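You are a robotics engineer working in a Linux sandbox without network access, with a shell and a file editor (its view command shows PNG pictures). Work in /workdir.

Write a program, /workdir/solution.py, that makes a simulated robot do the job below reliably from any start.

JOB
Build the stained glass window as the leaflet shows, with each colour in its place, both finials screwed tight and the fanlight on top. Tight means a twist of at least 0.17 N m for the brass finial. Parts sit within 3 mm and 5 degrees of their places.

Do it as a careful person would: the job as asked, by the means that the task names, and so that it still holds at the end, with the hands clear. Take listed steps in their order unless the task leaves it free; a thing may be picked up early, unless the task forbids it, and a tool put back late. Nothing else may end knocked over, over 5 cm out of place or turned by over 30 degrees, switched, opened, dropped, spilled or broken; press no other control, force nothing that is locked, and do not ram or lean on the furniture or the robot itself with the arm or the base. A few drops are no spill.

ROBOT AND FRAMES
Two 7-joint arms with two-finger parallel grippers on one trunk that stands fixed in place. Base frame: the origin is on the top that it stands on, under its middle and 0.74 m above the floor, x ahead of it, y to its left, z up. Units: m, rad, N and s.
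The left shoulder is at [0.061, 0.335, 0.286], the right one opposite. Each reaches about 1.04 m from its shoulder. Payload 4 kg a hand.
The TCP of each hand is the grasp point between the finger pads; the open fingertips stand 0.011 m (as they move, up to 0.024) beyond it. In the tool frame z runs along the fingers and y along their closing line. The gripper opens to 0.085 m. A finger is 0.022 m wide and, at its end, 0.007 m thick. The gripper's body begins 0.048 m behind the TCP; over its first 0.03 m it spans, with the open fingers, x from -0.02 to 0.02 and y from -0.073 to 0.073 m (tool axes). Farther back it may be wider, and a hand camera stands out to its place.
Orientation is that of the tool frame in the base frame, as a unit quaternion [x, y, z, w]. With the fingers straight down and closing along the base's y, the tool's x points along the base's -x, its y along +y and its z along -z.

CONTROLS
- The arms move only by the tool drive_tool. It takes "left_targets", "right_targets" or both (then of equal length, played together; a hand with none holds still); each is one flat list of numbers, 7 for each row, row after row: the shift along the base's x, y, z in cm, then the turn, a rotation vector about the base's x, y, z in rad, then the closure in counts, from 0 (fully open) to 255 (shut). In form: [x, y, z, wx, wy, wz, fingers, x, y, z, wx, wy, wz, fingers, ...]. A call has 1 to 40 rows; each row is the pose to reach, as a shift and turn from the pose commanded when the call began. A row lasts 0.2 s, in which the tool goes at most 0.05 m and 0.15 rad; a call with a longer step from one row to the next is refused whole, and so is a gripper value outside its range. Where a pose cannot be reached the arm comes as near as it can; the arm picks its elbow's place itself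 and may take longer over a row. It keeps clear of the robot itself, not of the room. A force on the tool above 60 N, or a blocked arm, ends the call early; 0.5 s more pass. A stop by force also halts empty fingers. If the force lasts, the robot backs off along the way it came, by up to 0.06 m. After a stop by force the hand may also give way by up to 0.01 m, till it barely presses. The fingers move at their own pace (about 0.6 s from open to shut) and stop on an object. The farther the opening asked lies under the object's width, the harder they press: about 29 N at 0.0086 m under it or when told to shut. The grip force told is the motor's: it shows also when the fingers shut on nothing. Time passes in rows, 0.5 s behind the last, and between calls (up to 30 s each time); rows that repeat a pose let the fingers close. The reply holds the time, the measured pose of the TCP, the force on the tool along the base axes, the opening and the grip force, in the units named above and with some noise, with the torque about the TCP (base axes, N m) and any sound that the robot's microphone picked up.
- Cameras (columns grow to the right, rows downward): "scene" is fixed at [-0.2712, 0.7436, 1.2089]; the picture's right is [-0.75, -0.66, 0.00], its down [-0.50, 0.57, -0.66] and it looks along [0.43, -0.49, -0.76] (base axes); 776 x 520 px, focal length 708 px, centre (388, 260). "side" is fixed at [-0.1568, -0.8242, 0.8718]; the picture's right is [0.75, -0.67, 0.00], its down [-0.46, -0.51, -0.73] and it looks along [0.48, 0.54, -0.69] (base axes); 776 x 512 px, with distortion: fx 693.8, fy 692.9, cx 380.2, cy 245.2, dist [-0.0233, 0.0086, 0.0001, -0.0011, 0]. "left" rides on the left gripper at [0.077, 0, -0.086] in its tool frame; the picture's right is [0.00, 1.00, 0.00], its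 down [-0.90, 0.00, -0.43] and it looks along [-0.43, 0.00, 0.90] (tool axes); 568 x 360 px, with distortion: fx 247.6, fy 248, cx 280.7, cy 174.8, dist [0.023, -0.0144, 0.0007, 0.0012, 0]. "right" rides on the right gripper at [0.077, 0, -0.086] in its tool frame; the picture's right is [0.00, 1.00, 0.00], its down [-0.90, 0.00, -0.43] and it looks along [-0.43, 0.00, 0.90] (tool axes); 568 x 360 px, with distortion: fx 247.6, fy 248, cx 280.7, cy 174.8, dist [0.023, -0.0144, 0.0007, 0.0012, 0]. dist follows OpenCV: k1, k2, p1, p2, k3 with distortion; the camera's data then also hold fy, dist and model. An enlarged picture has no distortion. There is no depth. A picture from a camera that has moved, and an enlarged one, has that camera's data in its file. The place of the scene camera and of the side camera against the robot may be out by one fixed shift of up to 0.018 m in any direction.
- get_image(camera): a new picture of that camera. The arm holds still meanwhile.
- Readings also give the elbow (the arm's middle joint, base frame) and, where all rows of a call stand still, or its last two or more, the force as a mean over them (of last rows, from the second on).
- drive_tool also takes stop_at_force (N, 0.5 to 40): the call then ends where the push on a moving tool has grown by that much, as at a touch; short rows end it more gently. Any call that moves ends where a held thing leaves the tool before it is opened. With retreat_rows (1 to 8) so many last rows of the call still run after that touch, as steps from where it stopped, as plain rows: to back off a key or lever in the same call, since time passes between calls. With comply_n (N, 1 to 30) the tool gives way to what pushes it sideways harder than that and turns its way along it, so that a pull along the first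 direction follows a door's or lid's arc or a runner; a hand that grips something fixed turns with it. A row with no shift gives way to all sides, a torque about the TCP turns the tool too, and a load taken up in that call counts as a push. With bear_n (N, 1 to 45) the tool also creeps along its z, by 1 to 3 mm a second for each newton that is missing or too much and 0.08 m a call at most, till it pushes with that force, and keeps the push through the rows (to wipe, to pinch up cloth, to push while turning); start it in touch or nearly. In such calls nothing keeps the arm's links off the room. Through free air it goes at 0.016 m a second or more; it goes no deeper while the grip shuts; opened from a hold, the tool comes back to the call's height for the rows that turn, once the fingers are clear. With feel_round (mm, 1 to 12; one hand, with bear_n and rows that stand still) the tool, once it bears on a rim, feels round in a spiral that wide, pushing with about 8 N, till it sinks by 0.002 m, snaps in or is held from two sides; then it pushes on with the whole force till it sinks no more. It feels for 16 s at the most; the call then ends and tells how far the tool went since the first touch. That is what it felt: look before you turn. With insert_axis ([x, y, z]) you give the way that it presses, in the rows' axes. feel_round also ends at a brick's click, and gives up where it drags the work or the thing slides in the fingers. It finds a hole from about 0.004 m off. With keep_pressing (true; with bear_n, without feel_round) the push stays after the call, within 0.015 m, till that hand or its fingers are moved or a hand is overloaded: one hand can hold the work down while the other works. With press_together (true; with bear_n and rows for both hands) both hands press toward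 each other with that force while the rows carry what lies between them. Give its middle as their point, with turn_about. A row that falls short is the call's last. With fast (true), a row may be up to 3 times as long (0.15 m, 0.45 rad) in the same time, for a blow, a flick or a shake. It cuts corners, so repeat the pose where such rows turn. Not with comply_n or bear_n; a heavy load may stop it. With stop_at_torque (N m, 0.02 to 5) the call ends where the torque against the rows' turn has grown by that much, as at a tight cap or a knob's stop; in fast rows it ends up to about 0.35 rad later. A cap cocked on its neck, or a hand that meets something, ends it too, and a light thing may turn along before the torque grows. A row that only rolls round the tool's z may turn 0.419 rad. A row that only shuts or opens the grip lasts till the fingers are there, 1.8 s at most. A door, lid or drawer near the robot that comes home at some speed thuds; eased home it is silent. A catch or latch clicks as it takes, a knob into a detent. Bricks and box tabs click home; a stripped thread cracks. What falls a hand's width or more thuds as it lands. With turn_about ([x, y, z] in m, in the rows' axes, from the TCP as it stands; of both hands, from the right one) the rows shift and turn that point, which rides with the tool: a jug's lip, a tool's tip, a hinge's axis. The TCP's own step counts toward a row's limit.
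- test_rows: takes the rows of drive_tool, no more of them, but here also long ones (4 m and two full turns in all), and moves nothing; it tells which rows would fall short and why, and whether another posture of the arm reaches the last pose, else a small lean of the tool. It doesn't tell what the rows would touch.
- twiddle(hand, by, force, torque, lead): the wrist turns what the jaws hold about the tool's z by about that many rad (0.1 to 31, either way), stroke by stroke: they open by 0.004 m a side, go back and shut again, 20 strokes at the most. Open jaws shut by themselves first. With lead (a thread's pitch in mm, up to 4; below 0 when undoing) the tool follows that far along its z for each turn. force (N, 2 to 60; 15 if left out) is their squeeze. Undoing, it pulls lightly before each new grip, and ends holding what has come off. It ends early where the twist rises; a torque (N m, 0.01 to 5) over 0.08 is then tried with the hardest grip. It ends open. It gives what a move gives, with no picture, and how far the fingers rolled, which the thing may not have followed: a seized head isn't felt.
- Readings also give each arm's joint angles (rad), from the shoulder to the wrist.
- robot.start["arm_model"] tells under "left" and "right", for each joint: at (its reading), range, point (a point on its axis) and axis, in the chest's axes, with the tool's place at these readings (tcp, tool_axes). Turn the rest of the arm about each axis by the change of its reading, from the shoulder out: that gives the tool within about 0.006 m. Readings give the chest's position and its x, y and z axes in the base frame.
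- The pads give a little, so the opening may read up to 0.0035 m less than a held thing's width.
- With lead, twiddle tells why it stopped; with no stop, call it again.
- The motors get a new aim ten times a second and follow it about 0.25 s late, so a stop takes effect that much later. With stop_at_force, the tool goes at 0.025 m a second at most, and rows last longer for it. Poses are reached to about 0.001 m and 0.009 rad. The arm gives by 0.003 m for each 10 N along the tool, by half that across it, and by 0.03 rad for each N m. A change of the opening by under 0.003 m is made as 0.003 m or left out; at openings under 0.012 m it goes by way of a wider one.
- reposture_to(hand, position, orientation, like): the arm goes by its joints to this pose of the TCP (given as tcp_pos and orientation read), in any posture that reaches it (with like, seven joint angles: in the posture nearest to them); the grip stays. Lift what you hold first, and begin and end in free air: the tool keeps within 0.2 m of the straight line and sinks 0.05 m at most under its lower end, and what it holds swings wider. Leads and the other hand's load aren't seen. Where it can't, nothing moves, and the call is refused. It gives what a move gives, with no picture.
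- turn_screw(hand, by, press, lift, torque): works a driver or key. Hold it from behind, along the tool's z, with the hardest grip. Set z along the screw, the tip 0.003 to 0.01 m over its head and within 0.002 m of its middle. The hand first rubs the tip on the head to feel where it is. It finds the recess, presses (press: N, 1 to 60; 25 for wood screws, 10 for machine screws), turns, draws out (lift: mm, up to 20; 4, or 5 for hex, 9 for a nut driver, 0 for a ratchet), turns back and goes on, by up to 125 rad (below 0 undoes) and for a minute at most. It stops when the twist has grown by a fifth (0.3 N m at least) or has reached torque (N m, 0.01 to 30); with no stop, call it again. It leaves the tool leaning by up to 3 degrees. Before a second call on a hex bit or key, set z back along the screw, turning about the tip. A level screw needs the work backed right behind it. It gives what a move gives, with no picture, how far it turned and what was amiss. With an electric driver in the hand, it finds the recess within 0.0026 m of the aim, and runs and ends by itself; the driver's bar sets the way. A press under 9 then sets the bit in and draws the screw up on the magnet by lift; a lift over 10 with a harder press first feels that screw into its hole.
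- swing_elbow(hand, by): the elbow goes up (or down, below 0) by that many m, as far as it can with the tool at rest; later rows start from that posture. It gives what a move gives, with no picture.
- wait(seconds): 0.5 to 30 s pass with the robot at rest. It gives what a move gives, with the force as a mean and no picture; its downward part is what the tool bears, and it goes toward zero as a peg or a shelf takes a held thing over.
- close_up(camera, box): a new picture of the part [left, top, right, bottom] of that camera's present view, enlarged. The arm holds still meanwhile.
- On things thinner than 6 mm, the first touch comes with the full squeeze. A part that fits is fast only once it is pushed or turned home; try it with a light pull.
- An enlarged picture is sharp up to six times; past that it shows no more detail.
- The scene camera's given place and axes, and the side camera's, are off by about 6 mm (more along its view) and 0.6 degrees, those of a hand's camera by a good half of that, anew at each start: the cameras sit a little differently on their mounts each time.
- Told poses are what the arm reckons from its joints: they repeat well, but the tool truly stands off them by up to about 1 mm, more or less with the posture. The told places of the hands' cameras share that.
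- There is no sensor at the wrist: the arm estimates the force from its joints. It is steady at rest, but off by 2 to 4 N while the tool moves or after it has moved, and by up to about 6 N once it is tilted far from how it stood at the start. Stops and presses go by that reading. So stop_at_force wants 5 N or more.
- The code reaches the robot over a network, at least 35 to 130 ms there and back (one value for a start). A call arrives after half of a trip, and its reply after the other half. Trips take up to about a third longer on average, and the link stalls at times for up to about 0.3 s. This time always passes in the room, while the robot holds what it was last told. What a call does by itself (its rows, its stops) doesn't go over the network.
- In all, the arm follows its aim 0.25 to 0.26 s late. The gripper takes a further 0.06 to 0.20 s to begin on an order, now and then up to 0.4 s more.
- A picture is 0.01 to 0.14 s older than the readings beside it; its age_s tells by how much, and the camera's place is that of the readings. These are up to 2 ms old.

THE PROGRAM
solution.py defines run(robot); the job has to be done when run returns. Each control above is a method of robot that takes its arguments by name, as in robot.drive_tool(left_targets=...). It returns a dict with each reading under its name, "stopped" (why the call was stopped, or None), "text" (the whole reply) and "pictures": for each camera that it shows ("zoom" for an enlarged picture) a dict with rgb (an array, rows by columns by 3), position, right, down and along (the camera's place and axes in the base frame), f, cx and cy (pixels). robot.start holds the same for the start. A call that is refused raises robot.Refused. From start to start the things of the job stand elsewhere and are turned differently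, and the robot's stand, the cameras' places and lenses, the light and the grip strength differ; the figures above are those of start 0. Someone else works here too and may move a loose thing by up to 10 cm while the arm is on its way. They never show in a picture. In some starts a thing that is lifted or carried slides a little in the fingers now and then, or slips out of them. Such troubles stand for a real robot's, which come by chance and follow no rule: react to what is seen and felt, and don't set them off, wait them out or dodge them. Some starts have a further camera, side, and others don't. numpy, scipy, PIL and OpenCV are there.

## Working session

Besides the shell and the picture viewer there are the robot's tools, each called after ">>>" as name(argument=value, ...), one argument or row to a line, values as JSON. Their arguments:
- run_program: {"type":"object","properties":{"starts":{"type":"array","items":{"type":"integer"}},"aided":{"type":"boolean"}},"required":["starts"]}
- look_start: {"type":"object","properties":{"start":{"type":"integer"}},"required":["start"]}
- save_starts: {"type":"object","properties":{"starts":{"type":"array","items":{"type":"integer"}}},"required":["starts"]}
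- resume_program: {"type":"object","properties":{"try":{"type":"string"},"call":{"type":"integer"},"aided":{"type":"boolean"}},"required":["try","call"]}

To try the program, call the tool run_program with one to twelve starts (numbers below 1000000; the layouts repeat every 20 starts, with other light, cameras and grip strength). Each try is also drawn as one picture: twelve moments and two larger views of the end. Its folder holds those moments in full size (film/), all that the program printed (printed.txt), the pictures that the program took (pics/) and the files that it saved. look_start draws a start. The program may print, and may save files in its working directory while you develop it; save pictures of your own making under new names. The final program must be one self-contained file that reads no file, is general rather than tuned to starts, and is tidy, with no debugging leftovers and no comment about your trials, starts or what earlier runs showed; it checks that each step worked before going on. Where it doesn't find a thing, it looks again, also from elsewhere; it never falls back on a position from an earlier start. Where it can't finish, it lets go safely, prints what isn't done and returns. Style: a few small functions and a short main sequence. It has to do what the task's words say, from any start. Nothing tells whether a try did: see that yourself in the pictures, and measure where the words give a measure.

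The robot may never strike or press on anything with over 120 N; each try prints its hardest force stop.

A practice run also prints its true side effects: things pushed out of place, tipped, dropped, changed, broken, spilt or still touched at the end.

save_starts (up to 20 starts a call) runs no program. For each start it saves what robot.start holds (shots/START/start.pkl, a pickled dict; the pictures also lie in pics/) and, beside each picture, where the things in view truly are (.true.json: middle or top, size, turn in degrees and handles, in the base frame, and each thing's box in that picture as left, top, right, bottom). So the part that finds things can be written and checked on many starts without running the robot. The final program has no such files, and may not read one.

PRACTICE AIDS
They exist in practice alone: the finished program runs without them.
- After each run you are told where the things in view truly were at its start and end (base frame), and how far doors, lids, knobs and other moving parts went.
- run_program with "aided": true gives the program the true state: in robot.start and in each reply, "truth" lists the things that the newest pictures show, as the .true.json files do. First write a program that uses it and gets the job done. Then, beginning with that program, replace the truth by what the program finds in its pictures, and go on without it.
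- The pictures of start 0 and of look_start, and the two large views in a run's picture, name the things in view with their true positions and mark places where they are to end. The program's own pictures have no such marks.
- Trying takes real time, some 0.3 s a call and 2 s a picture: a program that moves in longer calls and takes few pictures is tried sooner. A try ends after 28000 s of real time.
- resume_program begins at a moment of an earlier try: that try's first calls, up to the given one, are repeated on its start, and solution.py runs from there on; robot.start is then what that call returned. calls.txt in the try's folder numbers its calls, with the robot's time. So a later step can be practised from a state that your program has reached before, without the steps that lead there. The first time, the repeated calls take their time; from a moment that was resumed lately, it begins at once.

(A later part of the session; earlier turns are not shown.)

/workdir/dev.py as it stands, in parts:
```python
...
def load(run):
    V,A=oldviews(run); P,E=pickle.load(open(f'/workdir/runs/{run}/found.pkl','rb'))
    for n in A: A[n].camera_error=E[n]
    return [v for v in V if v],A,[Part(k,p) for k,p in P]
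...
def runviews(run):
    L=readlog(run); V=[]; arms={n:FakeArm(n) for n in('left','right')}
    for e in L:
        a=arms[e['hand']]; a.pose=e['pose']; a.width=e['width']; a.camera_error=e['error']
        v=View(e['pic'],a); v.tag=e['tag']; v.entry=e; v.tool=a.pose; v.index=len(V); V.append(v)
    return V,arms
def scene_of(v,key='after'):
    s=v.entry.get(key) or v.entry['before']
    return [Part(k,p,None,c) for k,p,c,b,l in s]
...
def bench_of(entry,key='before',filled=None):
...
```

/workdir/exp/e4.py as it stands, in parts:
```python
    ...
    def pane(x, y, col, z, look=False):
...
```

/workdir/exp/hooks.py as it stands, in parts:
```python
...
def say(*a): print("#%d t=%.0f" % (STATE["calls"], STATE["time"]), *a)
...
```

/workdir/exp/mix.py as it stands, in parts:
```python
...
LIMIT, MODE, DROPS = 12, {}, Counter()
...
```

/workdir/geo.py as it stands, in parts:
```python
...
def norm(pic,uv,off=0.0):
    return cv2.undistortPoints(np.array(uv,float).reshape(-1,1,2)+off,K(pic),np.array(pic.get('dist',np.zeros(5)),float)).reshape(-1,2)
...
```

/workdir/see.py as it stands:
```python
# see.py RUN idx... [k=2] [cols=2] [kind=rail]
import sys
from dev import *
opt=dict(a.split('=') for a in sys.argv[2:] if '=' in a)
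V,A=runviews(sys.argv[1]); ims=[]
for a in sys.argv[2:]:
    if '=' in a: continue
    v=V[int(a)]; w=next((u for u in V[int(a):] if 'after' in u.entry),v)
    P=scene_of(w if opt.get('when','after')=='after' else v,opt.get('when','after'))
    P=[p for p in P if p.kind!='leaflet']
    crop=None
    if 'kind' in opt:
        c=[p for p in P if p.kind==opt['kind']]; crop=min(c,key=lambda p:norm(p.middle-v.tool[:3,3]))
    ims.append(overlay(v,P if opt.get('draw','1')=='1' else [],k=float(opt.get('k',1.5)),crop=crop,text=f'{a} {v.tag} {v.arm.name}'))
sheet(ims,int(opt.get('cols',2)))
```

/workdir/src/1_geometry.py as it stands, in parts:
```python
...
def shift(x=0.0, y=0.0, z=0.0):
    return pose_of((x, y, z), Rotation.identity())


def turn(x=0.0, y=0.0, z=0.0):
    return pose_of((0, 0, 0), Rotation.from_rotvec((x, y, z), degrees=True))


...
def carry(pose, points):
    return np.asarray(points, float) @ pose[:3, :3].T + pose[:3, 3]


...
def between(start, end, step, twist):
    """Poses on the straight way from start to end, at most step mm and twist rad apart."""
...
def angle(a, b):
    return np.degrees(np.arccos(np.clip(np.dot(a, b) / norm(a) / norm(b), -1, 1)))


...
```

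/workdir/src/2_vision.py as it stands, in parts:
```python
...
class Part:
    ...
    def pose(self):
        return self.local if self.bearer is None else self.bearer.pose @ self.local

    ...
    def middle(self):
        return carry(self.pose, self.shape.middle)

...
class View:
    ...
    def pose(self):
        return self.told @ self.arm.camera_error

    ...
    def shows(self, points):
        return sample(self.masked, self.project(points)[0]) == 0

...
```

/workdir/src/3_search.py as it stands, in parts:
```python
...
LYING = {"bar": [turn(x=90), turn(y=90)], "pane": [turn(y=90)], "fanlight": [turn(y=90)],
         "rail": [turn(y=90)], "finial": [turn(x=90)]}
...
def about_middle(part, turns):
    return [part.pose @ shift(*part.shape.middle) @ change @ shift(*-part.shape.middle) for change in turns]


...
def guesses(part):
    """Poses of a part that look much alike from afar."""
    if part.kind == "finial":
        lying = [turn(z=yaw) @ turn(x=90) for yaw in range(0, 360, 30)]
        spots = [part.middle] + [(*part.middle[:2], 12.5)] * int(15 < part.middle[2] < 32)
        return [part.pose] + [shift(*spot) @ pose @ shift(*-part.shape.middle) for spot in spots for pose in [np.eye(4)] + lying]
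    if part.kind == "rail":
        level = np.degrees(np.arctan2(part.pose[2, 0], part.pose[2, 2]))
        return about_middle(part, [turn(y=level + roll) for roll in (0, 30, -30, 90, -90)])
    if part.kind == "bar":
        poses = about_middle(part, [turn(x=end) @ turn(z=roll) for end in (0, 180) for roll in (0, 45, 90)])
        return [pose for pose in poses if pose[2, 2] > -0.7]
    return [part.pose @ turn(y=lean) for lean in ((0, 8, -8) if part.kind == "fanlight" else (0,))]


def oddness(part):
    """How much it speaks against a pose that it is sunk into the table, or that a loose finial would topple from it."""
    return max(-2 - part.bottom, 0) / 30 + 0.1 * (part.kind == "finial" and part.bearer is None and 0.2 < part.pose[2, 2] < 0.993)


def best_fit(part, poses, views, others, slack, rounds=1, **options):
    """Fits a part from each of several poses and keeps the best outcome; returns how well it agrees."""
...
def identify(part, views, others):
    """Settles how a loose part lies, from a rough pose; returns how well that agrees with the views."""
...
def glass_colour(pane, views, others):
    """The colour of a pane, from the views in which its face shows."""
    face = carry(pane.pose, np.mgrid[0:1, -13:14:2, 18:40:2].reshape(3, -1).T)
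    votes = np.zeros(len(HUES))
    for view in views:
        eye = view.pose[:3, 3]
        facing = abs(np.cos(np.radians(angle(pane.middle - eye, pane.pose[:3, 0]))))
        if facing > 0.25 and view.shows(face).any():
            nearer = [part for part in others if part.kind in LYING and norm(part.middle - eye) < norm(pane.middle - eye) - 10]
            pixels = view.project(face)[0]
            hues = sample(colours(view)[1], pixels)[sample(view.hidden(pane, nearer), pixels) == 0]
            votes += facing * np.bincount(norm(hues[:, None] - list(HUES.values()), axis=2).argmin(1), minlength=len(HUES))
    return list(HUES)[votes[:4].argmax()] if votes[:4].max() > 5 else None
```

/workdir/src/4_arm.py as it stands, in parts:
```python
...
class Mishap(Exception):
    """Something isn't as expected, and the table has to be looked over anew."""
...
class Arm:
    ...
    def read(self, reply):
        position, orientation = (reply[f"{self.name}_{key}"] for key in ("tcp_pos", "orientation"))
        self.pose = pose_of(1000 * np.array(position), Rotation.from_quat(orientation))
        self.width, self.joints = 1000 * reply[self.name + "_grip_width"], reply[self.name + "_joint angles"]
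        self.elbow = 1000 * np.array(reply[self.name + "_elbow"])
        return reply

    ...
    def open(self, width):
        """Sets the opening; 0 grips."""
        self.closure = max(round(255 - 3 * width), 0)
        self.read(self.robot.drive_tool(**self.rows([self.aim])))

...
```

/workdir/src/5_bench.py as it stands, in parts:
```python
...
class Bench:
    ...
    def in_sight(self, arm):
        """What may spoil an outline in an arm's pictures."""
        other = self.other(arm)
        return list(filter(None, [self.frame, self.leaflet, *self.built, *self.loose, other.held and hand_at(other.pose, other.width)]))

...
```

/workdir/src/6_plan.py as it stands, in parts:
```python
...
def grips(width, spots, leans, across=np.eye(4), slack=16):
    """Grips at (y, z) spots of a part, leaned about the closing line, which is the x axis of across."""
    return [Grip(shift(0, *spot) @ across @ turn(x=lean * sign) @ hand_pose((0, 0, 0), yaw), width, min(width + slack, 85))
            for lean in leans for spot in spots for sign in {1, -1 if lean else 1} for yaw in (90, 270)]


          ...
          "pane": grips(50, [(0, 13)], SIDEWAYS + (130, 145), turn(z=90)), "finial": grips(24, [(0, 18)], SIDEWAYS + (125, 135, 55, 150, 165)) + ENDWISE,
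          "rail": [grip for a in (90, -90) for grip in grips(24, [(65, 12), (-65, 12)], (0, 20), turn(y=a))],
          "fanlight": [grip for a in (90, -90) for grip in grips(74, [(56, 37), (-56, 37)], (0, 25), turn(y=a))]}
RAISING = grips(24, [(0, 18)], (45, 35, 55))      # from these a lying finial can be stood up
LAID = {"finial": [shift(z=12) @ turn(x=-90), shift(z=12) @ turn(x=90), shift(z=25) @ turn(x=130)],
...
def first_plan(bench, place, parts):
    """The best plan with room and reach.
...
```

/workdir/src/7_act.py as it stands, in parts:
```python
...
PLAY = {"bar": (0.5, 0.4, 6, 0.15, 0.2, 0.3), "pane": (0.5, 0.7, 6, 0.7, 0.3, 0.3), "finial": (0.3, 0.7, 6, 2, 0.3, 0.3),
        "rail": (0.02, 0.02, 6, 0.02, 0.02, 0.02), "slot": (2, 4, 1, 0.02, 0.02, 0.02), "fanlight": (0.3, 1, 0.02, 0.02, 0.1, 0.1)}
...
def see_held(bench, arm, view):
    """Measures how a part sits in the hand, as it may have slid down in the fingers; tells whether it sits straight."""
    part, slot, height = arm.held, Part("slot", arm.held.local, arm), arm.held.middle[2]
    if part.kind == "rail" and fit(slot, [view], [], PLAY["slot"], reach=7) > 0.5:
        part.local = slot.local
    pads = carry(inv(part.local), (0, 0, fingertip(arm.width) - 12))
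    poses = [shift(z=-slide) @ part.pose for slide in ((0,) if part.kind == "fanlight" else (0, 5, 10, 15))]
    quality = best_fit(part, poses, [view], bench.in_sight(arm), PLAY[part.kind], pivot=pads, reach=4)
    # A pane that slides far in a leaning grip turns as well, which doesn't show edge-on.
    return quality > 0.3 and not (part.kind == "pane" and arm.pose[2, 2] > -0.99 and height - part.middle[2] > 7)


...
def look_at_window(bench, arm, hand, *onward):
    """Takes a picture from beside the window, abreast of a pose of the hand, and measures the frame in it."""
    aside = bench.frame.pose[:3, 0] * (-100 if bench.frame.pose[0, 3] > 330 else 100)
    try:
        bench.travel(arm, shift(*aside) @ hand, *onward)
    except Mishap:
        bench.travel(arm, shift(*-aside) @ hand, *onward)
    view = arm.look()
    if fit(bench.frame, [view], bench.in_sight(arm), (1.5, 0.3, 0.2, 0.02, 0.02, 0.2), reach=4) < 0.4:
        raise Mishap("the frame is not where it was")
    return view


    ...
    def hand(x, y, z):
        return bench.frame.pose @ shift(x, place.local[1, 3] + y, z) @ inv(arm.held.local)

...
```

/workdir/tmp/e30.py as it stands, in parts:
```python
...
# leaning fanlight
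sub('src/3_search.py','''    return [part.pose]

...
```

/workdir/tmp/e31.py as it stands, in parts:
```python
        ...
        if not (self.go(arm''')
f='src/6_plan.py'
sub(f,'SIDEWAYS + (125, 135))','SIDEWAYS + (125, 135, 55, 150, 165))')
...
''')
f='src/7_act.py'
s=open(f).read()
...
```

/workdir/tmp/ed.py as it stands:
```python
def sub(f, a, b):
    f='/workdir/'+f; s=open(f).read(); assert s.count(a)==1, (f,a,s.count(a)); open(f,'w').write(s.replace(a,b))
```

```bash
cd /workdir && cat > tmp/e1.py <<'E'
from ed import sub
sub('src/3_search.py','''        return about_middle(part, [turn(y=level + roll) for roll in (0, 30, -30, 90, -90)])
''','''        return [part.pose @ shift(z=z) @ turn(y=level + roll) @ shift(z=-z) for z in (7, 12) for roll in (0, 30, -30, 90, -90, 180)]
''')
sub('src/6_plan.py','''          "rail": [grip for a in (90, -90) for grip in grips(24, [(65, 12), (-65, 12)], (0, 20), turn(y=a))],
''','''          "rail": [grip for a in (90, -90) for grip in grips(24, [(65, 12), (-65, 12)], (0, 20), turn(y=a))]
          + grips(24, [(60, 4), (-60, 4)], (135, 125, 150)),
''')
E
PYTHONPATH=tmp python3 tmp/e1.py; cat > tmp/t80.py <<'E'
from dev import *
import time
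V,A=runviews('036_start81')
b=bench_of(V[106].entry)
rail=[p for p in b.loose if p.kind=='rail'][0]
p0=rail.local
for views in (V[:28],V[106:109]):
    rail.local=p0; t=time.time()
    print(identify(rail,views,[b.frame,b.leaflet,*b.built,*b.loose]),rail.middle,rail.pose[:3,2],time.time()-t)
# upside down planning
b.open_places=b.open_places[15:]
for x,y,yaw in [(463,430,90),(400,250,0),(250,200,45),(520,50,10),(520,200,120),(330,380,80),(250,-50,0)]:
    rail.local=shift(x,y,24+(6 if 240<y<420 and 280<x<520 else 0))@turn(z=yaw)@turn(y=180); t=time.time()
    try:
        pl=first_plan(b,b.open_places[0],[rail]); print((x,y,yaw),pl.arm.name,pl.purpose,pl.hand[:3,2],(pl.goal@inv(pl.held))[:3,2],pl.goal[:3,3],pl.goal[:3,1],round(time.time()-t,1))
    except Mishap as e: print((x,y,yaw),e,round(time.time()-t,1))
E
./py tmp/t80.py
```

```text
0.7230508474576272 [463.56 435.72  12.87] [0.07 1.   0.03] 7.5657289028167725
0.9230769230769231 [462.79 435.13  12.71] [0.07 1.   0.  ] 0.8663332462310791
(463, 430, 90) left hand over [ 0.5  -0.   -0.87] [ 0.   -0.97 -0.26] [530.99 -15.71 196.42] [ 0.   -0.26 -0.97] 0.2
(400, 250, 0) left hand over [-0.   -0.71 -0.71] [-0.   -0.92 -0.38] [530.99 -16.34 194.56] [ 0.   -0.38 -0.92] 0.2
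(250, 200, 45) left hand over [-0.35  0.35 -0.87] [ 0.   -0.97 -0.26] [530.99 -15.71 196.42] [ 0.   -0.26 -0.97] 0.4
(520, 50, 10) left hand over [ 0.12 -0.7  -0.71] [-0.   -0.92 -0.38] [530.99 -16.34 194.56] [ 0.   -0.38 -0.92] 0.2
(520, 200, 120) left hand over [-0.43 -0.25 -0.87] [-0.   -0.97 -0.26] [530.99 -15.71 196.42] [0.   0.26 0.97] 0.1
(330, 380, 80) left hand over [-0.7   0.12 -0.71] [-0.   -0.92 -0.38] [530.99 -16.34 194.56] [ 0.   -0.38 -0.92] 0.3
(250, -50, 0) right hand over [-0.   -0.71 -0.71] [ 0.    0.92 -0.38] [530.99 -44.06 194.56] [-0.    0.38 -0.92] 0.4
```

```bash
cd /workdir && cat >> exp/mix.py <<'E'
_pick3, FUSE, RNG = pick, [None, 0], []
def pick(bench, plan, lift):
    r = _pick3(bench, plan, lift)
    if not RNG: RNG.append(np.random.default_rng(int(bench.arms[0].robot.start["pictures"]["left"]["rgb"].sum())))
    FUSE[0] = None
    if r and lift and FUSE[1] < MODE.get("most", 4) and RNG[0].random() < MODE.get("rand", {}).get(plan.part.kind, 0):
        FUSE[0] = int(RNG[0].integers(1, 16)); FUSE[1] += 1
    return r
_move = Arm.move
def _fused(self, goal, **options):
    if self.held and FUSE[0] is not None and not options:
        poses = between(self.aim, goal, 40, 0.13)
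        if FUSE[0] < len(poses):
            k = FUSE[0]; FUSE[0] = None
            rows = self.rows(poses[:k + 1] + [poses[k]] * 2)
            for i in range(k, k + 3): rows[self.name + "_targets"][7 * i + 6] = max(255 - 3 * (self.width + 14), 0)
            say("DROPPING", self.held, "from", carry(poses[k] @ self.held.local, self.held.shape.middle).round())
            self.read(self.robot.drive_tool(**rows)); self.aim = self.pose
            _held, self.held = self.held, None
            _move(self, shift(z=5) @ self.aim); self.open(0); self.held = _held
            if self.width < 2: raise Mishap(f"DROPPED the {self.held} on purpose")
            return _move(self, goal)
        FUSE[0] -= len(poses)
    elif options: FUSE[0] = None
    return _move(self, goal, **options)
Arm.move = _fused
E
./mk 'dict({"*": dict(limit=12, rand=dict(pane=0.45), most=4, skip=["rail","finial","fanlight"])})'
```

```text
(no output)
```

>>> run_program(
  starts=[84,85,86,87,88,89],
)

```text
start 84: the program ran to its end; ended at 1696 s after 1318 calls; force stops 0; side effects: none; picture: runs/037_start84/film.png
truly, at the start (base frame, m): orosi window frame middle [0.391, 0.025, 0.103], turned -89.0 degrees; grooved bar middle [0.39, 0.37, 0.102], turned -90.0 degrees; grooved bar middle [0.39, 0.31, 0.102], turned -90.0 degrees; grooved bar middle [0.39, 0.25, 0.102], turned -90.0 degrees; red pane middle [0.405, -0.42, 0.033], turned -90.0 degrees; blue pane middle [0.405, -0.5, 0.033], turned -90.0 degrees; blue pane middle [0.48, -0.5, 0.033], turned -90.0 degrees; red pane middle [0.48, -0.34, 0.033], turned -90.0 degrees; yellow pane middle [0.33, -0.34, 0.033], turned -90.0 degrees; green pane middle [0.255, -0.42, 0.033], turned -90.0 degrees;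 green pane middle [0.33, -0.42, 0.033], turned -90.0 degrees; yellow pane middle [0.48, -0.42, 0.033], turned -90.0 degrees; blue pane middle [0.405, -0.34, 0.033], turned -90.0 degrees; red pane middle [0.255, -0.34, 0.033], turned -90.0 degrees; red pane middle [0.33, -0.5, 0.033], turned -90.0 degrees; blue pane middle [0.254, -0.5, 0.033], turned -90.0 degrees
truly, at the end (base frame, m): orosi window frame middle [0.391, 0.025, 0.103], turned -89.0 degrees; grooved bar middle [0.39, 0.086, 0.1], turned -89.0 degrees; grooved bar middle [0.391, 0.025, 0.1], turned -89.0 degrees; grooved bar middle [0.392, -0.036, 0.1], turned -89.0 degrees; red pane middle [0.393, -0.067, 0.055], turned -89.0 degrees; blue pane middle [0.377, -0.366, 0.016], turned -77.0 degrees; blue pane middle [0.341, -0.329, 0.035], turned -93.0 degrees; red pane middle [0.395, -0.176, 0.003], turned -143.0 degrees; yellow pane middle [0.331, -0.339, 0.033], turned -90.0 degrees; green pane middle [0.391, 0.056, 0.105], turned -89.0 degrees; green pane middle [0.391, -0.005, 0.105], turned -89.0 degrees; yellow pane middle [0.393, -0.066, 0.105], turned -89.0 degrees; blue pane middle [0.391, 0.056, 0.055], turned -89.0 degrees; red pane middle [0.259, -0.339, 0.033], turned -91.0 degrees; red pane middle [0.389, 0.116, 0.055], turned -89.0 degrees; blue pane middle [0.392, -0.006, 0.055], turned -89.0 degrees

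start 85: the program ran to its end; ended at 1386 s after 1132 calls; force stops 0; side effects: none; picture: runs/037_start85/film.png
truly, at the start (base frame, m): orosi window frame middle [0.38, 0.02, 0.103], turned -90.0 degrees; grooved bar middle [0.39, 0.37, 0.102], turned -90.0 degrees; grooved bar middle [0.39, 0.31, 0.102], turned -90.0 degrees; grooved bar middle [0.39, 0.25, 0.102], turned -90.0 degrees; red pane middle [0.405, -0.42, 0.033], turned -90.0 degrees; blue pane middle [0.405, -0.5, 0.033], turned -90.0 degrees; blue pane middle [0.48, -0.5, 0.033], turned -90.0 degrees; red pane middle [0.48, -0.34, 0.033], turned -90.0 degrees; yellow pane middle [0.33, -0.34, 0.033], turned -90.0 degrees; green pane middle [0.255, -0.42, 0.033], turned -90.0 degrees; green pane middle [0.33, -0.42, 0.033], turned -90.0 degrees; yellow pane middle [0.48, -0.42, 0.033], turned -90.0 degrees; blue pane middle [0.405, -0.34, 0.033], turned -90.0 degrees; red pane middle [0.255, -0.34, 0.033], turned -90.0 degrees; red pane middle [0.33, -0.5, 0.033], turned -90.0 degrees; blue pane middle [0.254, -0.5, 0.033], turned -90.0 degrees
truly, at the end (base frame, m): orosi window frame middle [0.38, 0.02, 0.103], turned -90.0 degrees; grooved bar middle [0.38, 0.08, 0.1], turned -90.0 degrees; grooved bar middle [0.38, 0.019, 0.1], turned -90.0 degrees; grooved bar middle [0.38, -0.042, 0.1], turned -90.0 degrees; red pane middle [0.381, 0.049, 0.155], turned -176.0 degrees; blue pane middle [0.38, -0.011, 0.055], turned -89.0 degrees; blue pane middle [0.38, -0.072, 0.155], turned -91.0 degrees; red pane middle [0.38, 0.112, 0.055], turned -90.0 degrees; yellow pane middle [0.381, 0.111, 0.105], turned -90.0 degrees; green pane middle [0.38, 0.05, 0.105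], turned -90.0 degrees; green pane middle [0.38, -0.011, 0.105], turned -90.0 degrees; yellow pane middle [0.38, -0.072, 0.105], turned -90.0 degrees; blue pane middle [0.38, 0.11, 0.155], turned -90.0 degrees; red pane middle [0.38, -0.012, 0.155], turned 90.0 degrees; red pane middle [0.381, -0.072, 0.055], turned -90.0 degrees; blue pane middle [0.38, 0.05, 0.055], turned -90.0 degrees

start 86: the program ran to its end; ended at 1311 s after 1095 calls; force stops 0; side effects: none; picture: runs/037_start86/film.png
truly, at the start (base frame, m): orosi window frame middle [0.38, 0.02, 0.103], turned -90.0 degrees; grooved bar middle [0.39, 0.37, 0.102], turned -90.0 degrees; grooved bar middle [0.39, 0.31, 0.102], turned -90.0 degrees; grooved bar middle [0.39, 0.25, 0.102], turned -90.0 degrees; red pane middle [0.405, -0.42, 0.033], turned -90.0 degrees; blue pane middle [0.405, -0.5, 0.033], turned -90.0 degrees; blue pane middle [0.48, -0.5, 0.033], turned -90.0 degrees; red pane middle [0.48, -0.34, 0.033], turned -90.0 degrees; yellow pane middle [0.33, -0.34, 0.033], turned -90.0 degrees; green pane middle [0.255, -0.42, 0.033], turned -90.0 degrees; green pane middle [0.33, -0.42, 0.033], turned -90.0 degrees; yellow pane middle [0.48, -0.42, 0.033], turned -90.0 degrees; blue pane middle [0.405, -0.34, 0.033], turned -90.0 degrees; red pane middle [0.255, -0.34, 0.033], turned -90.0 degrees; red pane middle [0.33, -0.5, 0.033], turned -90.0 degrees; blue pane middle [0.254, -0.5, 0.033], turned -90.0 degrees
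truly, at the end (base frame, m): orosi window frame middle [0.38, 0.02, 0.103], turned -90.0 degrees; grooved bar middle [0.38, 0.081, 0.1], turned -90.0 degrees; grooved bar middle [0.38, 0.02, 0.1], turned -90.0 degrees; grooved bar middle [0.38, -0.041, 0.1], turned -90.0 degrees; red pane middle [0.38, -0.011, 0.155], turned 90.0 degrees; blue pane middle [0.38, -0.011, 0.055], turned -90.0 degrees; blue pane middle [0.381, 0.111, 0.155], turned -90.0 degrees; red pane middle [0.38, 0.05, 0.155], turned 180.0 degrees; yellow pane middle [0.381, 0.111, 0.105], turned -90.0 degrees; green pane middle [0.381, 0.05, 0.105], turned -90.0 degrees; green pane middle [0.38, -0.01, 0.105], turned -90.0 degrees; yellow pane middle [0.381, -0.071, 0.105], turned -90.0 degrees; blue pane middle [0.381, -0.071, 0.155], turned -90.0 degrees; red pane middle [0.381, 0.111, 0.055], turned -90.0 degrees; red pane middle [0.38, -0.071, 0.055], turned -90.0 degrees; blue pane middle [0.38, 0.051, 0.055], turned -90.0 degrees

start 87: the program ran to its end; ended at 1737 s after 1572 calls; force stops 0; side effects: none; picture: runs/037_start87/film.png
truly, at the start (base frame, m): orosi window frame middle [0.28, 0.02, 0.103], turned -90.0 degrees; grooved bar middle [0.29, 0.37, 0.102], turned -90.0 degrees; grooved bar middle [0.29, 0.31, 0.102], turned -90.0 degrees; grooved bar middle [0.29, 0.25, 0.102], turned -90.0 degrees; red pane middle [0.316, -0.423, 0.033], turned -90.0 degrees; blue pane middle [0.317, -0.503, 0.033], turned -90.0 degrees; blue pane middle [0.392, -0.502, 0.033], turned -90.0 degrees; red pane middle [0.391, -0.342, 0.033], turned -90.0 degrees; yellow pane middle [0.241, -0.343, 0.033], turned -90.0 degrees; green pane middle [0.166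, -0.424, 0.033], turned -90.0 degrees; green pane middle [0.241, -0.423, 0.033], turned -90.0 degrees; yellow pane middle [0.391, -0.422, 0.033], turned -90.0 degrees; blue pane middle [0.316, -0.343, 0.033], turned -90.0 degrees; red pane middle [0.165, -0.344, 0.033], turned -90.0 degrees; red pane middle [0.242, -0.503, 0.033], turned -90.0 degrees; blue pane middle [0.167, -0.504, 0.033], turned -90.0 degrees
truly, at the end (base frame, m): orosi window frame middle [0.28, 0.02, 0.103], turned -90.0 degrees; grooved bar middle [0.28, 0.019, 0.1], turned -90.0 degrees; grooved bar middle [0.28, 0.081, 0.1], turned -90.0 degrees; grooved bar middle [0.28, -0.041, 0.1], turned -90.0 degrees; red pane middle [0.28, 0.111, 0.055], turned -90.0 degrees; blue pane middle [0.28, 0.111, 0.155], turned 1.0 degrees; blue pane middle [0.28, -0.011, 0.055], turned -90.0 degrees; red pane middle [0.28, -0.072, 0.055], turned -90.0 degrees; yellow pane middle [0.28, 0.111, 0.105], turned -89.0 degrees; green pane middle [0.28, 0.05, 0.105], turned -91.0 degrees; green pane middle [0.28, -0.011, 0.105], turned -90.0 degrees; yellow pane middle [0.279, -0.072, 0.105], turned -90.0 degrees; blue pane middle [0.279, -0.072, 0.155], turned 105.0 degrees; red pane middle [0.28, 0.049, 0.155], turned 90.0 degrees; red pane middle [0.28, -0.011, 0.155], turned 90.0 degrees; blue pane middle [0.28, 0.05, 0.055], turned -90.0 degrees

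start 88: the program ran to its end; ended at 1353 s after 1074 calls; force stops 0; side effects: none; picture: runs/037_start88/film.png
truly, at the start (base frame, m): orosi window frame middle [0.391, 0.026, 0.103], turned -91.0 degrees; grooved bar middle [0.39, 0.37, 0.102], turned -90.0 degrees; grooved bar middle [0.39, 0.31, 0.102], turned -90.0 degrees; grooved bar middle [0.39, 0.25, 0.102], turned -90.0 degrees; red pane middle [0.405, -0.42, 0.033], turned -90.0 degrees; blue pane middle [0.405, -0.5, 0.033], turned -90.0 degrees; blue pane middle [0.48, -0.5, 0.033], turned -90.0 degrees; red pane middle [0.48, -0.34, 0.033], turned -90.0 degrees; yellow pane middle [0.33, -0.34, 0.033], turned -90.0 degrees; green pane middle [0.255, -0.42, 0.033], turned -90.0 degrees; green pane middle [0.33, -0.42, 0.033], turned -90.0 degrees; yellow pane middle [0.48, -0.42, 0.033], turned -90.0 degrees; blue pane middle [0.405, -0.34, 0.033], turned -90.0 degrees; red pane middle [0.255, -0.34, 0.033], turned -90.0 degrees; red pane middle [0.33, -0.5, 0.033], turned -90.0 degrees; blue pane middle [0.255, -0.5, 0.033], turned -90.0 degrees
truly, at the end (base frame, m): orosi window frame middle [0.391, 0.026, 0.103], turned -91.0 degrees; grooved bar middle [0.392, 0.086, 0.1], turned -91.0 degrees; grooved bar middle [0.391, 0.025, 0.1], turned -91.0 degrees; grooved bar middle [0.391, -0.036, 0.1], turned -91.0 degrees; red pane middle [0.393, 0.117, 0.055], turned -91.0 degrees; blue pane middle [0.392, 0.056, 0.055], turned -91.0 degrees; blue pane middle [0.39, -0.066, 0.155], turned 89.0 degrees; red pane middle [0.39, -0.066, 0.055], turned -91.0 degrees; yellow pane middle [0.391, -0.066, 0.105], turned -91.0 degrees; green pane middle [0.391, 0.055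, 0.105], turned -91.0 degrees; green pane middle [0.39, -0.006, 0.105], turned -91.0 degrees; yellow pane middle [0.393, 0.118, 0.105], turned -91.0 degrees; blue pane middle [0.391, -0.005, 0.055], turned -91.0 degrees; red pane middle [0.391, 0.055, 0.155], turned -91.0 degrees; red pane middle [0.391, -0.006, 0.155], turned -91.0 degrees; blue pane middle [0.392, 0.116, 0.155], turned 2.0 degrees

start 89: the program ran to its end; ended at 1262 s after 1051 calls; force stops 0; side effects: none; picture: runs/037_start89/film.png
truly, at the start (base frame, m): orosi window frame middle [0.38, 0.02, 0.103], turned -90.0 degrees; grooved bar middle [0.39, 0.37, 0.102], turned -90.0 degrees; grooved bar middle [0.39, 0.31, 0.102], turned -90.0 degrees; grooved bar middle [0.39, 0.25, 0.102], turned -90.0 degrees; red pane middle [0.405, -0.42, 0.033], turned -90.0 degrees; blue pane middle [0.405, -0.5, 0.033], turned -90.0 degrees; blue pane middle [0.48, -0.5, 0.033], turned -90.0 degrees; red pane middle [0.48, -0.34, 0.033], turned -90.0 degrees; yellow pane middle [0.33, -0.34, 0.033], turned -90.0 degrees; green pane middle [0.255, -0.42, 0.033], turned -90.0 degrees; green pane middle [0.33, -0.42, 0.033], turned -90.0 degrees; yellow pane middle [0.48, -0.42, 0.033], turned -90.0 degrees; blue pane middle [0.405, -0.34, 0.033], turned -90.0 degrees; red pane middle [0.255, -0.34, 0.033], turned -90.0 degrees; red pane middle [0.33, -0.5, 0.033], turned -90.0 degrees; blue pane middle [0.254, -0.5, 0.033], turned -90.0 degrees
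truly, at the end (base frame, m): orosi window frame middle [0.38, 0.02, 0.103], turned -90.0 degrees; grooved bar middle [0.38, 0.02, 0.1], turned -90.0 degrees; grooved bar middle [0.38, 0.08, 0.1], turned -90.0 degrees; grooved bar middle [0.38, -0.041, 0.1], turned -90.0 degrees; red pane middle [0.38, -0.072, 0.055], turned -90.0 degrees; blue pane middle [0.38, 0.05, 0.055], turned -90.0 degrees; blue pane middle [0.38, -0.071, 0.155], turned -90.0 degrees; red pane middle [0.38, -0.011, 0.155], turned -90.0 degrees; yellow pane middle [0.38, -0.071, 0.105], turned -90.0 degrees; green pane middle [0.38, 0.05, 0.105], turned -90.0 degrees; green pane middle [0.381, -0.011, 0.105], turned -90.0 degrees; yellow pane middle [0.38, 0.111, 0.105], turned -90.0 degrees; blue pane middle [0.38, 0.11, 0.155], turned -90.0 degrees; red pane middle [0.38, 0.05, 0.155], turned -90.0 degrees; red pane middle [0.38, 0.111, 0.055], turned -90.0 degrees; blue pane middle [0.38, -0.011, 0.055], turned -90.0 degrees
```

```bash
cd /workdir && ./sm 037 1 | cut -c1-240 | grep -v 'on purpose'
```

```text
037_start84 t=1684 snd0.29 ba snd-1.76 ba2 s9 snd7.96 ba2 ! ! pa pa ! ! s21 pa pa pa pa pa ! ! ! ! ! ! ! ! ! ! real 2567 MB 304 cpu 444
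      #245 t=327 drive_tool ['heard: thud']
   !! the red pane slipped out of the fingers
      #336 t=443 drive_tool ['heard: thud']
   !! the red pane slipped out of the fingers
      #504 t=648 drive_tool ['heard: thud']
   !! the blue pane slipped out of the fingers
      #595 t=773 drive_tool ['heard: thud']
   !! the blue pane slipped out of the fingers
      #842 t=1063 ==== place yellow pane [90.75 80. ]
   !! no yellow pane is found within reach
      #906 t=1141 ==== place yellow pane [90.75 80. ]
   !! no yellow pane is found within reach
      #1293 t=1650 pick right yellow pane [ 332. -339. 33.] build approach [ 0. 0.01 -1. ] cam [-0.02 -1. -0.01] goal [388. 116. 81.]
   !! fingers blocked
      #1315 t=1684 inspected yellow pane q 0.91 moved [-0.1 0.3 0.5] turned 0 0 up [-0.16 -0. 0.99] pics 291 293 3
   !! the yellow pane is of another colour
   !! ENOUGH
037_start85 t=1373 snd-1.42 ba s8 snd6.48 ba snd-0.92 ba pa pa pa pa pa ! pa pa pa pa ! ! pa:hand over ! pa:hand over pa pa:hand over pa pa BUILT real 2158 MB 303 cpu 262
      #421 t=536 drive_tool ['heard: thud']
   !! the green pane slipped out of the fingers
      #668 t=810 drive_tool ['heard: thud']
   !! the red pane slipped out of the fingers
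      #758 t=927 drive_tool ['heard: thud']
   !! the red pane slipped out of the fingers
      #852 t=1045 drive_tool ['heard: thud']
037_start86 t=1293 s11 snd9.27 ba1 s11 snd9.57 ba3 s12 snd10.57 ba pa pa s4 pa ! ! ! pa ! pa pa pa pa pa pa pa:hand over pa pa BUILT real 2123 MB 300 cpu 296
      #360 t=447 drive_tool ['heard: thud']
   !! the red pane slipped out of the fingers
      #451 t=564 drive_tool ['heard: thud']
   !! the red pane slipped out of the fingers
      #666 t=834 DROPPING yellow pane from [ 310. -238. 134.]
   !! the yellow pane slipped out of the fingers
037_start87 t=1728 snd0.18 ba s9 snd7.72 ba snd0.5 ba ! pa ! ! ! pa pa pa pa pa pa ! ! pa pa:hand over pa pa:hand over pa pa:hand over pa pa:hand over pa BUILT real 2798 MB 304 cpu 375
      #232 t=307 DROPPING red pane from [ 242. -503. 137.]
   !! the red pane slipped out of the fingers
      #357 t=455 DROPPING blue pane from [ 393. -503. 136.]
   !! the blue pane slipped out of the fingers
      #449 t=572 drive_tool ['heard: thud']
   !! the blue pane slipped out of the fingers
      #894 t=1074 held q 0.11 moved [ 0. 0.01 0.37 0. -0. 0. ]
   !! the yellow pane sits askew in the fingers
      #994 t=1188 held q 0.11 moved [-0. 0. 0.05 0. 0. -0. ]
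   !! the yellow pane sits askew in the fingers
037_start88 t=1343 snd1.16 ba1 s4 snd3.06 ba snd0.44 ba1 ! pa ! ! ! pa pa pa pa pa pa pa pa pa pa pa:hand over s-7 pa BUILT real 2156 MB 305 cpu 287
      #238 t=332 drive_tool ['heard: thud']
   !! the red pane slipped out of the fingers
      #365 t=500 drive_tool ['heard: thud']
   !! the blue pane slipped out of the fingers
      #455 t=620 drive_tool ['heard: thud']
   !! the blue pane slipped out of the fingers
037_start89 t=1246 snd-0.73 ba snd-0.43 ba1 snd-0.49 ba1 ! ! pa pa pa pa pa pa pa pa ! ! pa pa pa pa BUILT real 1986 MB 306 cpu 267
      #237 t=315 DROPPING red pane from [ 330. -500. 137.]
   !! the red pane slipped out of the fingers
      #329 t=432 drive_tool ['heard: thud']
   !! the red pane slipped out of the fingers
      #746 t=897 drive_tool ['heard: thud']
   !! the blue pane slipped out of the fingers
      #836 t=1007 drive_tool ['heard: thud']
   !! the blue pane slipped out of the fingers
```

```bash
cd /workdir && W=200 ./pr 037_start87 'unreach\|posture\|force on' | grep -B7 -A2 askew | cut -c1-190; W=200 ./pr 037_start84 'unreach\|posture\|force on' | sed -n '/#842/,$p' | head -50; python3 - <<'E'
import json,glob
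f=glob.glob('shots/0/*/*scene*.true.json')+glob.glob('shots/0/*scene*.true.json')
d=json.load(open(f[0])); print([t for t in (d if isinstance(d,list) else d['things']) if 'pane' in t['name']][0])
E
```

```text
#863 t=1040    filled q 0.71 
#863 t=1040 ==== place yellow pane [90.75 80.  ]
#880 t=1059 inspected yellow pane q 0.86 moved [1.6 1.3 1.4] turned 1 1 up [0.   0.01 1.  ]  pics 168 170 3
#881 t=1059 pick right yellow pane [ 242. -343.   32.] build approach [-0.01  0.5  -0.87] cam [ 0.01 -0.87 -0.5 ] goal [280. 111. 120.]
#887 t=1066 picked w=6.1 off plan [0.   0.85 0.29]
#894 t=1074    frame q 0.65 moved [0.44 0.18 0.05 0.04] pic 171
#894 t=1074    held q 0.11 moved [ 0.    0.01  0.37  0.   -0.    0.  ] 
the yellow pane sits askew in the fingers
#896 t=1076 set down yellow pane [ 241.2  -342.78    7.12   -0.36    0.07    0.35]
#968 t=1150 sits in survey yellow pane False 0.08
--
#968 t=1150      blue pane [ 396. -257.    3.] up [-0.95  0.32  0.  ] 0.96 
#968 t=1150 ==== place yellow pane [90.75 80.  ]
#980 t=1174 inspected yellow pane q 0.88 moved [0.7 1.7 1.3] turned 1 1 up [0. 0. 1.]  pics 190 192 3
#981 t=1174 pick right yellow pane [ 241. -341.   32.] build approach [-0.    0.5  -0.87] cam [ 0.   -0.87 -0.5 ] goal [280. 111. 120.]
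#987 t=1182 picked w=6.1 off plan [-0.   -0.02 -0.46]
#994 t=1188    frame q 0.67 moved [0.45 0.2  0.04 0.02] pic 193
#994 t=1188    held q 0.11 moved [-0.    0.    0.05  0.    0.   -0.  ] 
the yellow pane sits askew in the fingers
#996 t=1190 set down yellow pane [ 241.96 -341.27    6.57   -0.26    0.02    0.26]
#1068 t=1272 sits in survey yellow pane False 0.03
#842 t=1063    frame q 0.84 moved [-0.39  0.11  0.01  0.04] pic 161
#842 t=1063    filled q 0.72 
#842 t=1063 ==== place yellow pane [90.75 80.  ]
no yellow pane is found within reach
#906 t=1141 survey: frame [390.54  25.11   1.39] leaflet [ 528.5  -406.97    0.61] 9 loose of 9 pic 179
#906 t=1141      fanlight [495. 310.  51.] up [ 0. -0.  1.] 0.92 
#906 t=1141      finial [267.  24.  13.] up [-0.77 -0.63 -0.07] 0.92 
#906 t=1141      finial [317. 349.  21.] up [-0.23  0.95 -0.2 ] 0.78 
#906 t=1141      rail [379. 428.  28.] up [ 0.   -0.21  0.98] 0.85 
#906 t=1141      red pane [ 395. -176.    4.] up [-0.61  0.8   0.01] 0.86 
#906 t=1141      blue pane [ 377. -366.   16.] up [0.95 0.26 0.2 ] 0.73 
#906 t=1141      blue pane [ 346. -330.   34.] up [-0.51  0.21  0.83] 0.87 
#906 t=1141 ==== place yellow pane [90.75 80.  ]
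no yellow pane is found within reach
#968 t=1223 survey: frame [390.4   24.69   1.37] leaflet [ 528.5  -406.97    0.61] 9 loose of 9 pic 197
#968 t=1223      fanlight [495. 310.  51.] up [ 0. -0.  1.] 0.92 
#968 t=1223      finial [267.  24.  13.] up [-0.76 -0.64 -0.1 ] 0.95 
#968 t=1223      finial [317. 348.  20.] up [-0.29  0.91 -0.29] 0.86 
#968 t=1223      rail [380. 428.  28.] up [ 0.   -0.27  0.96] 0.85 
#968 t=1223      red pane [ 395. -176.    3.] up [-0.6   0.8   0.01] 0.87 
#968 t=1223      blue pane [ 377. -366.   18.] up [0.95 0.26 0.19] 0.75 
#968 t=1223      blue pane [ 346. -330.   35.] up [-0.51  0.21  0.83] 0.88 
#968 t=1223      blue pane [ 331. -339.   32.] up [-0.15 -0.02  0.99] 0.88 
#968 t=1223 ==== place yellow pane [90.75 80.  ]
no yellow pane is found within reach
#1030 t=1298 survey: frame [390.58  24.87   1.43] leaflet [ 528.5  -406.97    0.61] 9 loose of 9 pic 215
#1030 t=1298      fanlight [495. 310.  51.] up [0. 0. 1.] 0.94 
#1030 t=1298      finial [267.  24.  13.] up [-0.76 -0.64 -0.09] 0.91 
#1030 t=1298      finial [317. 348.  18.] up [-0.33  0.83 -0.45] 0.77 
#1030 t=1298      rail [380. 430.  19.] up [ 0.    0.09 -1.  ] 0.79 
#1030 t=1298      red pane [ 395. -176.    4.] up [-0.6   0.8   0.02] 0.83 
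#1030 t=1298      blue pane [ 378. -367.   18.] up [0.96 0.24 0.15] 0.76 
#1030 t=1298      blue pane [ 346. -331.   34.] up [-0.51  0.21  0.84] 0.89 
#1030 t=1298      blue pane [ 331. -339.   32.] up [-0.17 -0.02  0.99] 0.85 
#1030 t=1298 ==== place yellow pane [90.75 80.  ]
no yellow pane is found within reach
#1092 t=1374 survey: frame [390.78  25.02   1.38] leaflet [ 528.5  -406.97    0.61] 9 loose of 9 pic 233
#1092 t=1374      fanlight [495. 310.  51.] up [0.01 0.   1.  ] 0.91 
#1092 t=1374      finial [267.  24.  13.] up [-0.77 -0.61 -0.17] 0.92 
#1092 t=1374      finial [317. 349.  20.] up [-0.26  0.94 -0.22] 0.79 
#1092 t=1374      rail [379. 428.  29.] up [-0.   -0.17  0.99] 0.86 
#1092 t=1374      red pane [ 395. -176.    3.] up [-0.8  -0.6   0.01] 0.85 
#1092 t=1374      blue pane [ 378. -366.   17.] up [0.95 0.24 0.17] 0.74 
#1092 t=1374      blue pane [ 346. -330.   35.] up [-0.5   0.21  0.84] 0.92 
#1092 t=1374 ==== place yellow pane [90.75 80.  ]
no yellow pane is found within reach
#1154 t=1456 survey: frame [390.68  24.81   1.36] leaflet [ 528.5  -406.97    0.61] 9 loose of 9 pic 251
#1154 t=1456      fanlight [495. 310.  51.] up [ 0.01 -0.    1.  ] 0.89 
#1154 t=1456      finial [267.  24.  13.] up [-0.79 -0.6  -0.15] 0.96 
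#1154 t=1456      finial [317. 349.  20.] up [-0.19  0.96 -0.19] 0.8 
{'name': 'red pane', 'centre': [0.405, -0.42, 0.033], 'size': [0.05, 0.05, 0.006], 'yaw': -90.0, 'tilt': 90, 'foot_top_z': [0.008, 0.058], 'box': [481, 149, 497, 175]}
```

```bash
cd /workdir && ./py see.py 037_start87 171 193 k=1.2 cols=2 && cp tmp/a.png tmp/b.png; ./py see.py 037_start84 291 292 293 k=4 cols=3 kind=pane draw=0; cp tmp/a.png tmp/c.png;  ./py see.py 037_start84 291 292 293 175 k=1.2 cols=2
```

```text
(no output)
```

View /workdir/tmp/b.png

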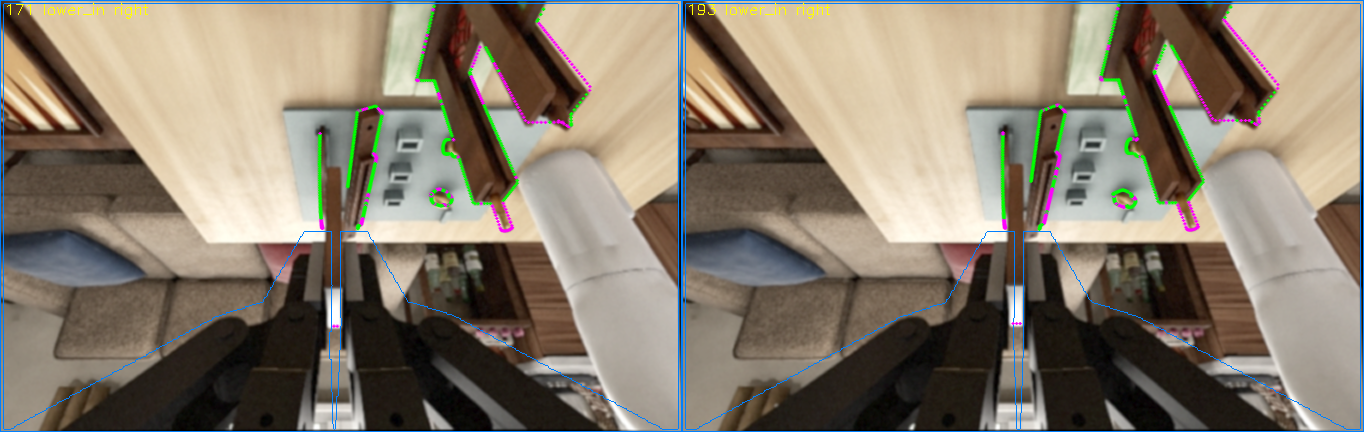

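View /workdir/tmp/a.png

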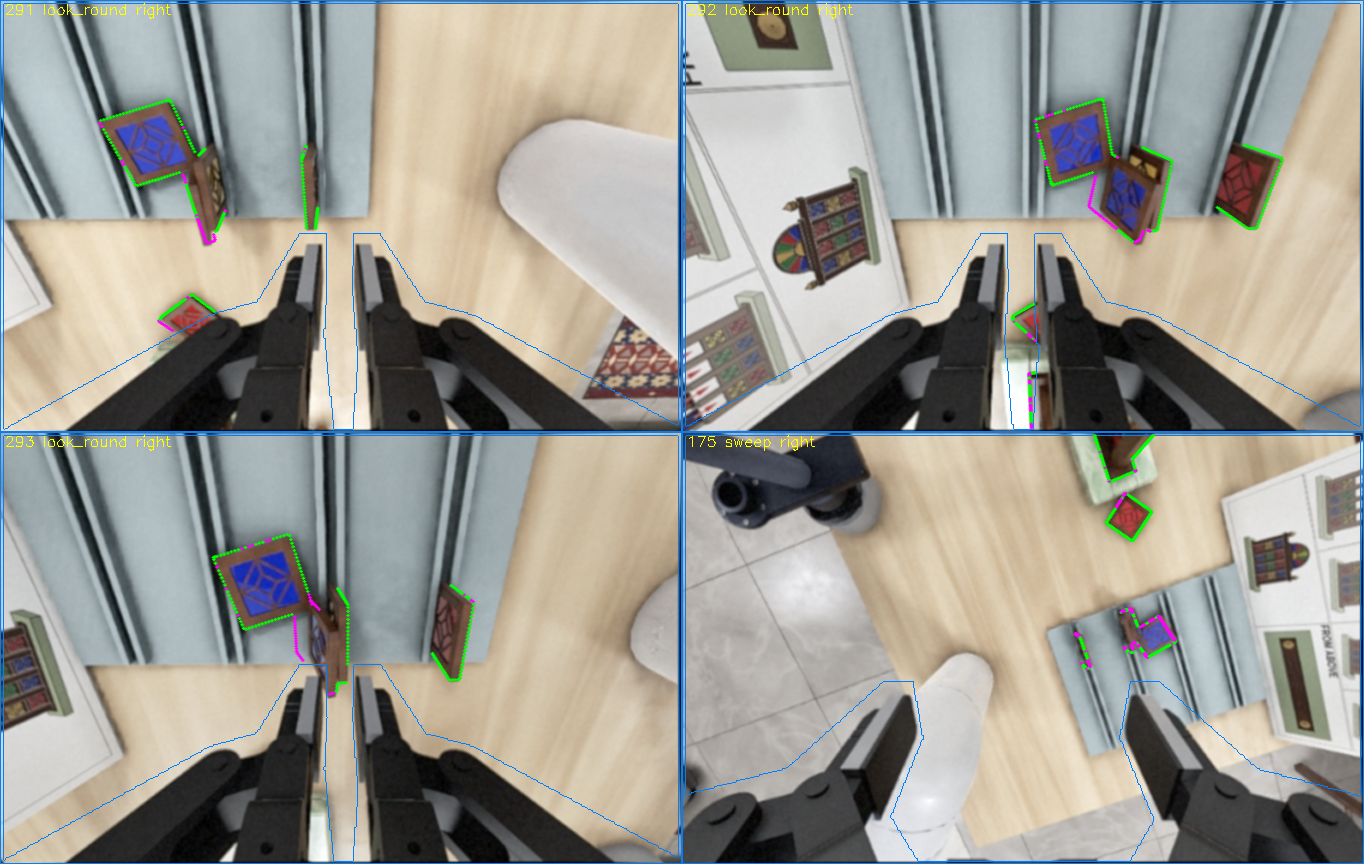

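```bash
cd /workdir && cat > tmp/e2.py <<'E'
from ed import sub
sub('src/3_search.py','''        eye = view.pose[:3, 3]
        facing = abs(np.cos(np.radians(angle(pane.middle - eye, pane.pose[:3, 0]))))
        if facing > 0.25 and view.shows(face).any():
            nearer = [part for part in others if part.kind in LYING and norm(part.middle - eye) < norm(pane.middle - eye) - 10]
''','''        facing = np.cos(np.radians(angle(view.pose[:3, 3] - pane.middle, pane.pose[:3, 0])))
        if abs(facing) > 0.25 and view.shows(face).any():
            nearer = [part for part in others if carry(inv(pane.pose), part.middle)[0] * np.sign(facing) > 2]
''')
sub('src/3_search.py','votes += facing * np.bincount','votes += abs(facing) * np.bincount')
sub('src/3_search.py','''    """How much it speaks against a pose that it is sunk into the table, or that a loose finial would topple from it."""
    return max(-2 - part.bottom, 0) / 30 + 0.1 * (part.kind == "finial" and part.bearer is None and 0.2 < part.pose[2, 2] < 0.993)
''','''    """How much it speaks against a pose that it is sunk into the table, upside down, or one that a finial topples from."""
    up = part.pose[2, 2] if part.bearer is None else 1
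    return max(-2 - part.bottom, 0) / 30 + 0.1 * (part.kind == "rail" and up < -0.7 or part.kind == "finial" and 0.2 < up < 0.993)
''')
sub('src/7_act.py','''    quality = best_fit(part, poses, [view], bench.in_sight(arm), PLAY[part.kind], pivot=pads, reach=4)
    # A pane that slides far in a leaning grip turns as well, which doesn't show edge-on.
    return quality > 0.3 and not''','''    seen = any(best_fit(part, poses, [view], behind, PLAY[part.kind], pivot=pads, reach=4) > 0.3 for behind in (bench.in_sight(arm), []))
    # A pane that slides far in a leaning grip turns as well, which doesn't show edge-on.
    return seen and not''')
sub('src/7_act.py','''    aside = bench.frame.pose[:3, 0] * (-100 if bench.frame.pose[0, 3] > 330 else 100)
''','''    distance = (115, 100, 80)[len(bench.tried) % 3]      # another one for each try
    aside = bench.frame.pose[:3, 0] * (-distance if bench.frame.pose[0, 3] > 330 else distance)
''')
E
PYTHONPATH=tmp python3 tmp/e2.py; grep -h 'held q' runs/03[5-7]*/printed.txt | awk '{print $5}' | sort -n | uniq -c | head -30; grep -h -B3 'held q 0.[012]' runs/03[5-7]*/printed.txt | grep 'pick\b' | awk '{print $4,$5}' | sort | uniq -c; grep -n 'see_held' exp/*.py
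```

```text
      2 0.04
      1 0.05
      1 0.06
      2 0.07
      4 0.08
      5 0.09
      3 0.11
      1 0.12
      2 0.13
      1 0.15
      1 0.17
      1 0.18
      1 0.2
      1 0.21
      2 0.23
      1 0.36
      1 0.38
      1 0.41
      1 0.42
      2 0.43
      1 0.45
      1 0.46
      4 0.49
      4 0.5
      1 0.52
     10 0.53
      8 0.54
     12 0.55
     30 0.56
     13 0.57
     16 left finial
      5 right finial
      1 right green
      3 right yellow
exp/drop.py:4:_see = see_held
exp/drop.py:5:def see_held(bench, arm, view):
exp/e_feel.py:8:    see_held(bench, arm, view)
exp/hooks.py:82:wrap("see_held", before=lambda b, arm, v: arm.held.local, after=lambda r, m, b, arm, v: say("   held q", QUAL[-1], "moved", six(inv(m) @ arm.held.local), true_off(arm.held)))
exp/mix.py:9:_see = see_held
exp/mix.py:10:def see_held(bench, arm, view):
```

```bash
cd /workdir && cat > tmp/t81.py <<'E'
from dev import *
V,A=runviews('037_start84')
for i in (179,197,215,233,293):
    P=[p for p in scene_of(V[i]) if p.kind not in('frame','leaflet')]
    loose=[p for p in P if p.kind=='pane' and p.middle[1]<-140]
    views=V[i-17:i+1] if i!=293 else V[291:294]
    print(i,[(p.colour,glass_colour(p,views,loose),p.middle.round()[:2]) for p in loose])
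for run in ('036_start78','036_start79','036_start81','036_start82','037_start87','037_start88'):
    V,A=runviews(run); loose=[p for p in scene_of(V[27]) if p.kind not in('frame','leaflet')]
    print(run,sum(p.colour==glass_colour(p,V[:28],loose) for p in loose if p.kind=='pane'))
E
./py tmp/t81.py
```

```text
179 [('red', 'red', array([ 254., -341.])), ('red', 'red', array([ 395., -176.])), ('blue', 'blue', array([ 373., -367.])), ('blue', 'blue', array([ 342., -332.])), ('blue', None, array([ 326., -340.]))]
197 [('red', 'red', array([ 259., -339.])), ('red', 'red', array([ 395., -176.])), ('blue', 'blue', array([ 377., -366.])), ('blue', 'blue', array([ 346., -330.])), ('blue', 'yellow', array([ 330., -339.]))]
215 [('red', 'red', array([ 259., -339.])), ('red', 'red', array([ 395., -176.])), ('blue', 'blue', array([ 377., -366.])), ('blue', 'blue', array([ 346., -330.])), ('blue', 'yellow', array([ 331., -339.]))]
233 [('red', 'red', array([ 259., -339.])), ('red', 'red', array([ 395., -176.])), ('blue', 'blue', array([ 378., -367.])), ('blue', 'blue', array([ 346., -331.])), ('blue', None, array([ 331., -339.]))]
293 [('red', 'red', array([ 260., -339.])), ('red', 'red', array([ 395., -176.])), ('blue', 'blue', array([ 378., -366.])), ('blue', 'blue', array([ 345., -331.])), ('yellow', 'yellow', array([ 332., -339.]))]
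036_start78 0
036_start79 0
036_start81 0
036_start82 0
037_start87 0
037_start88 0
```

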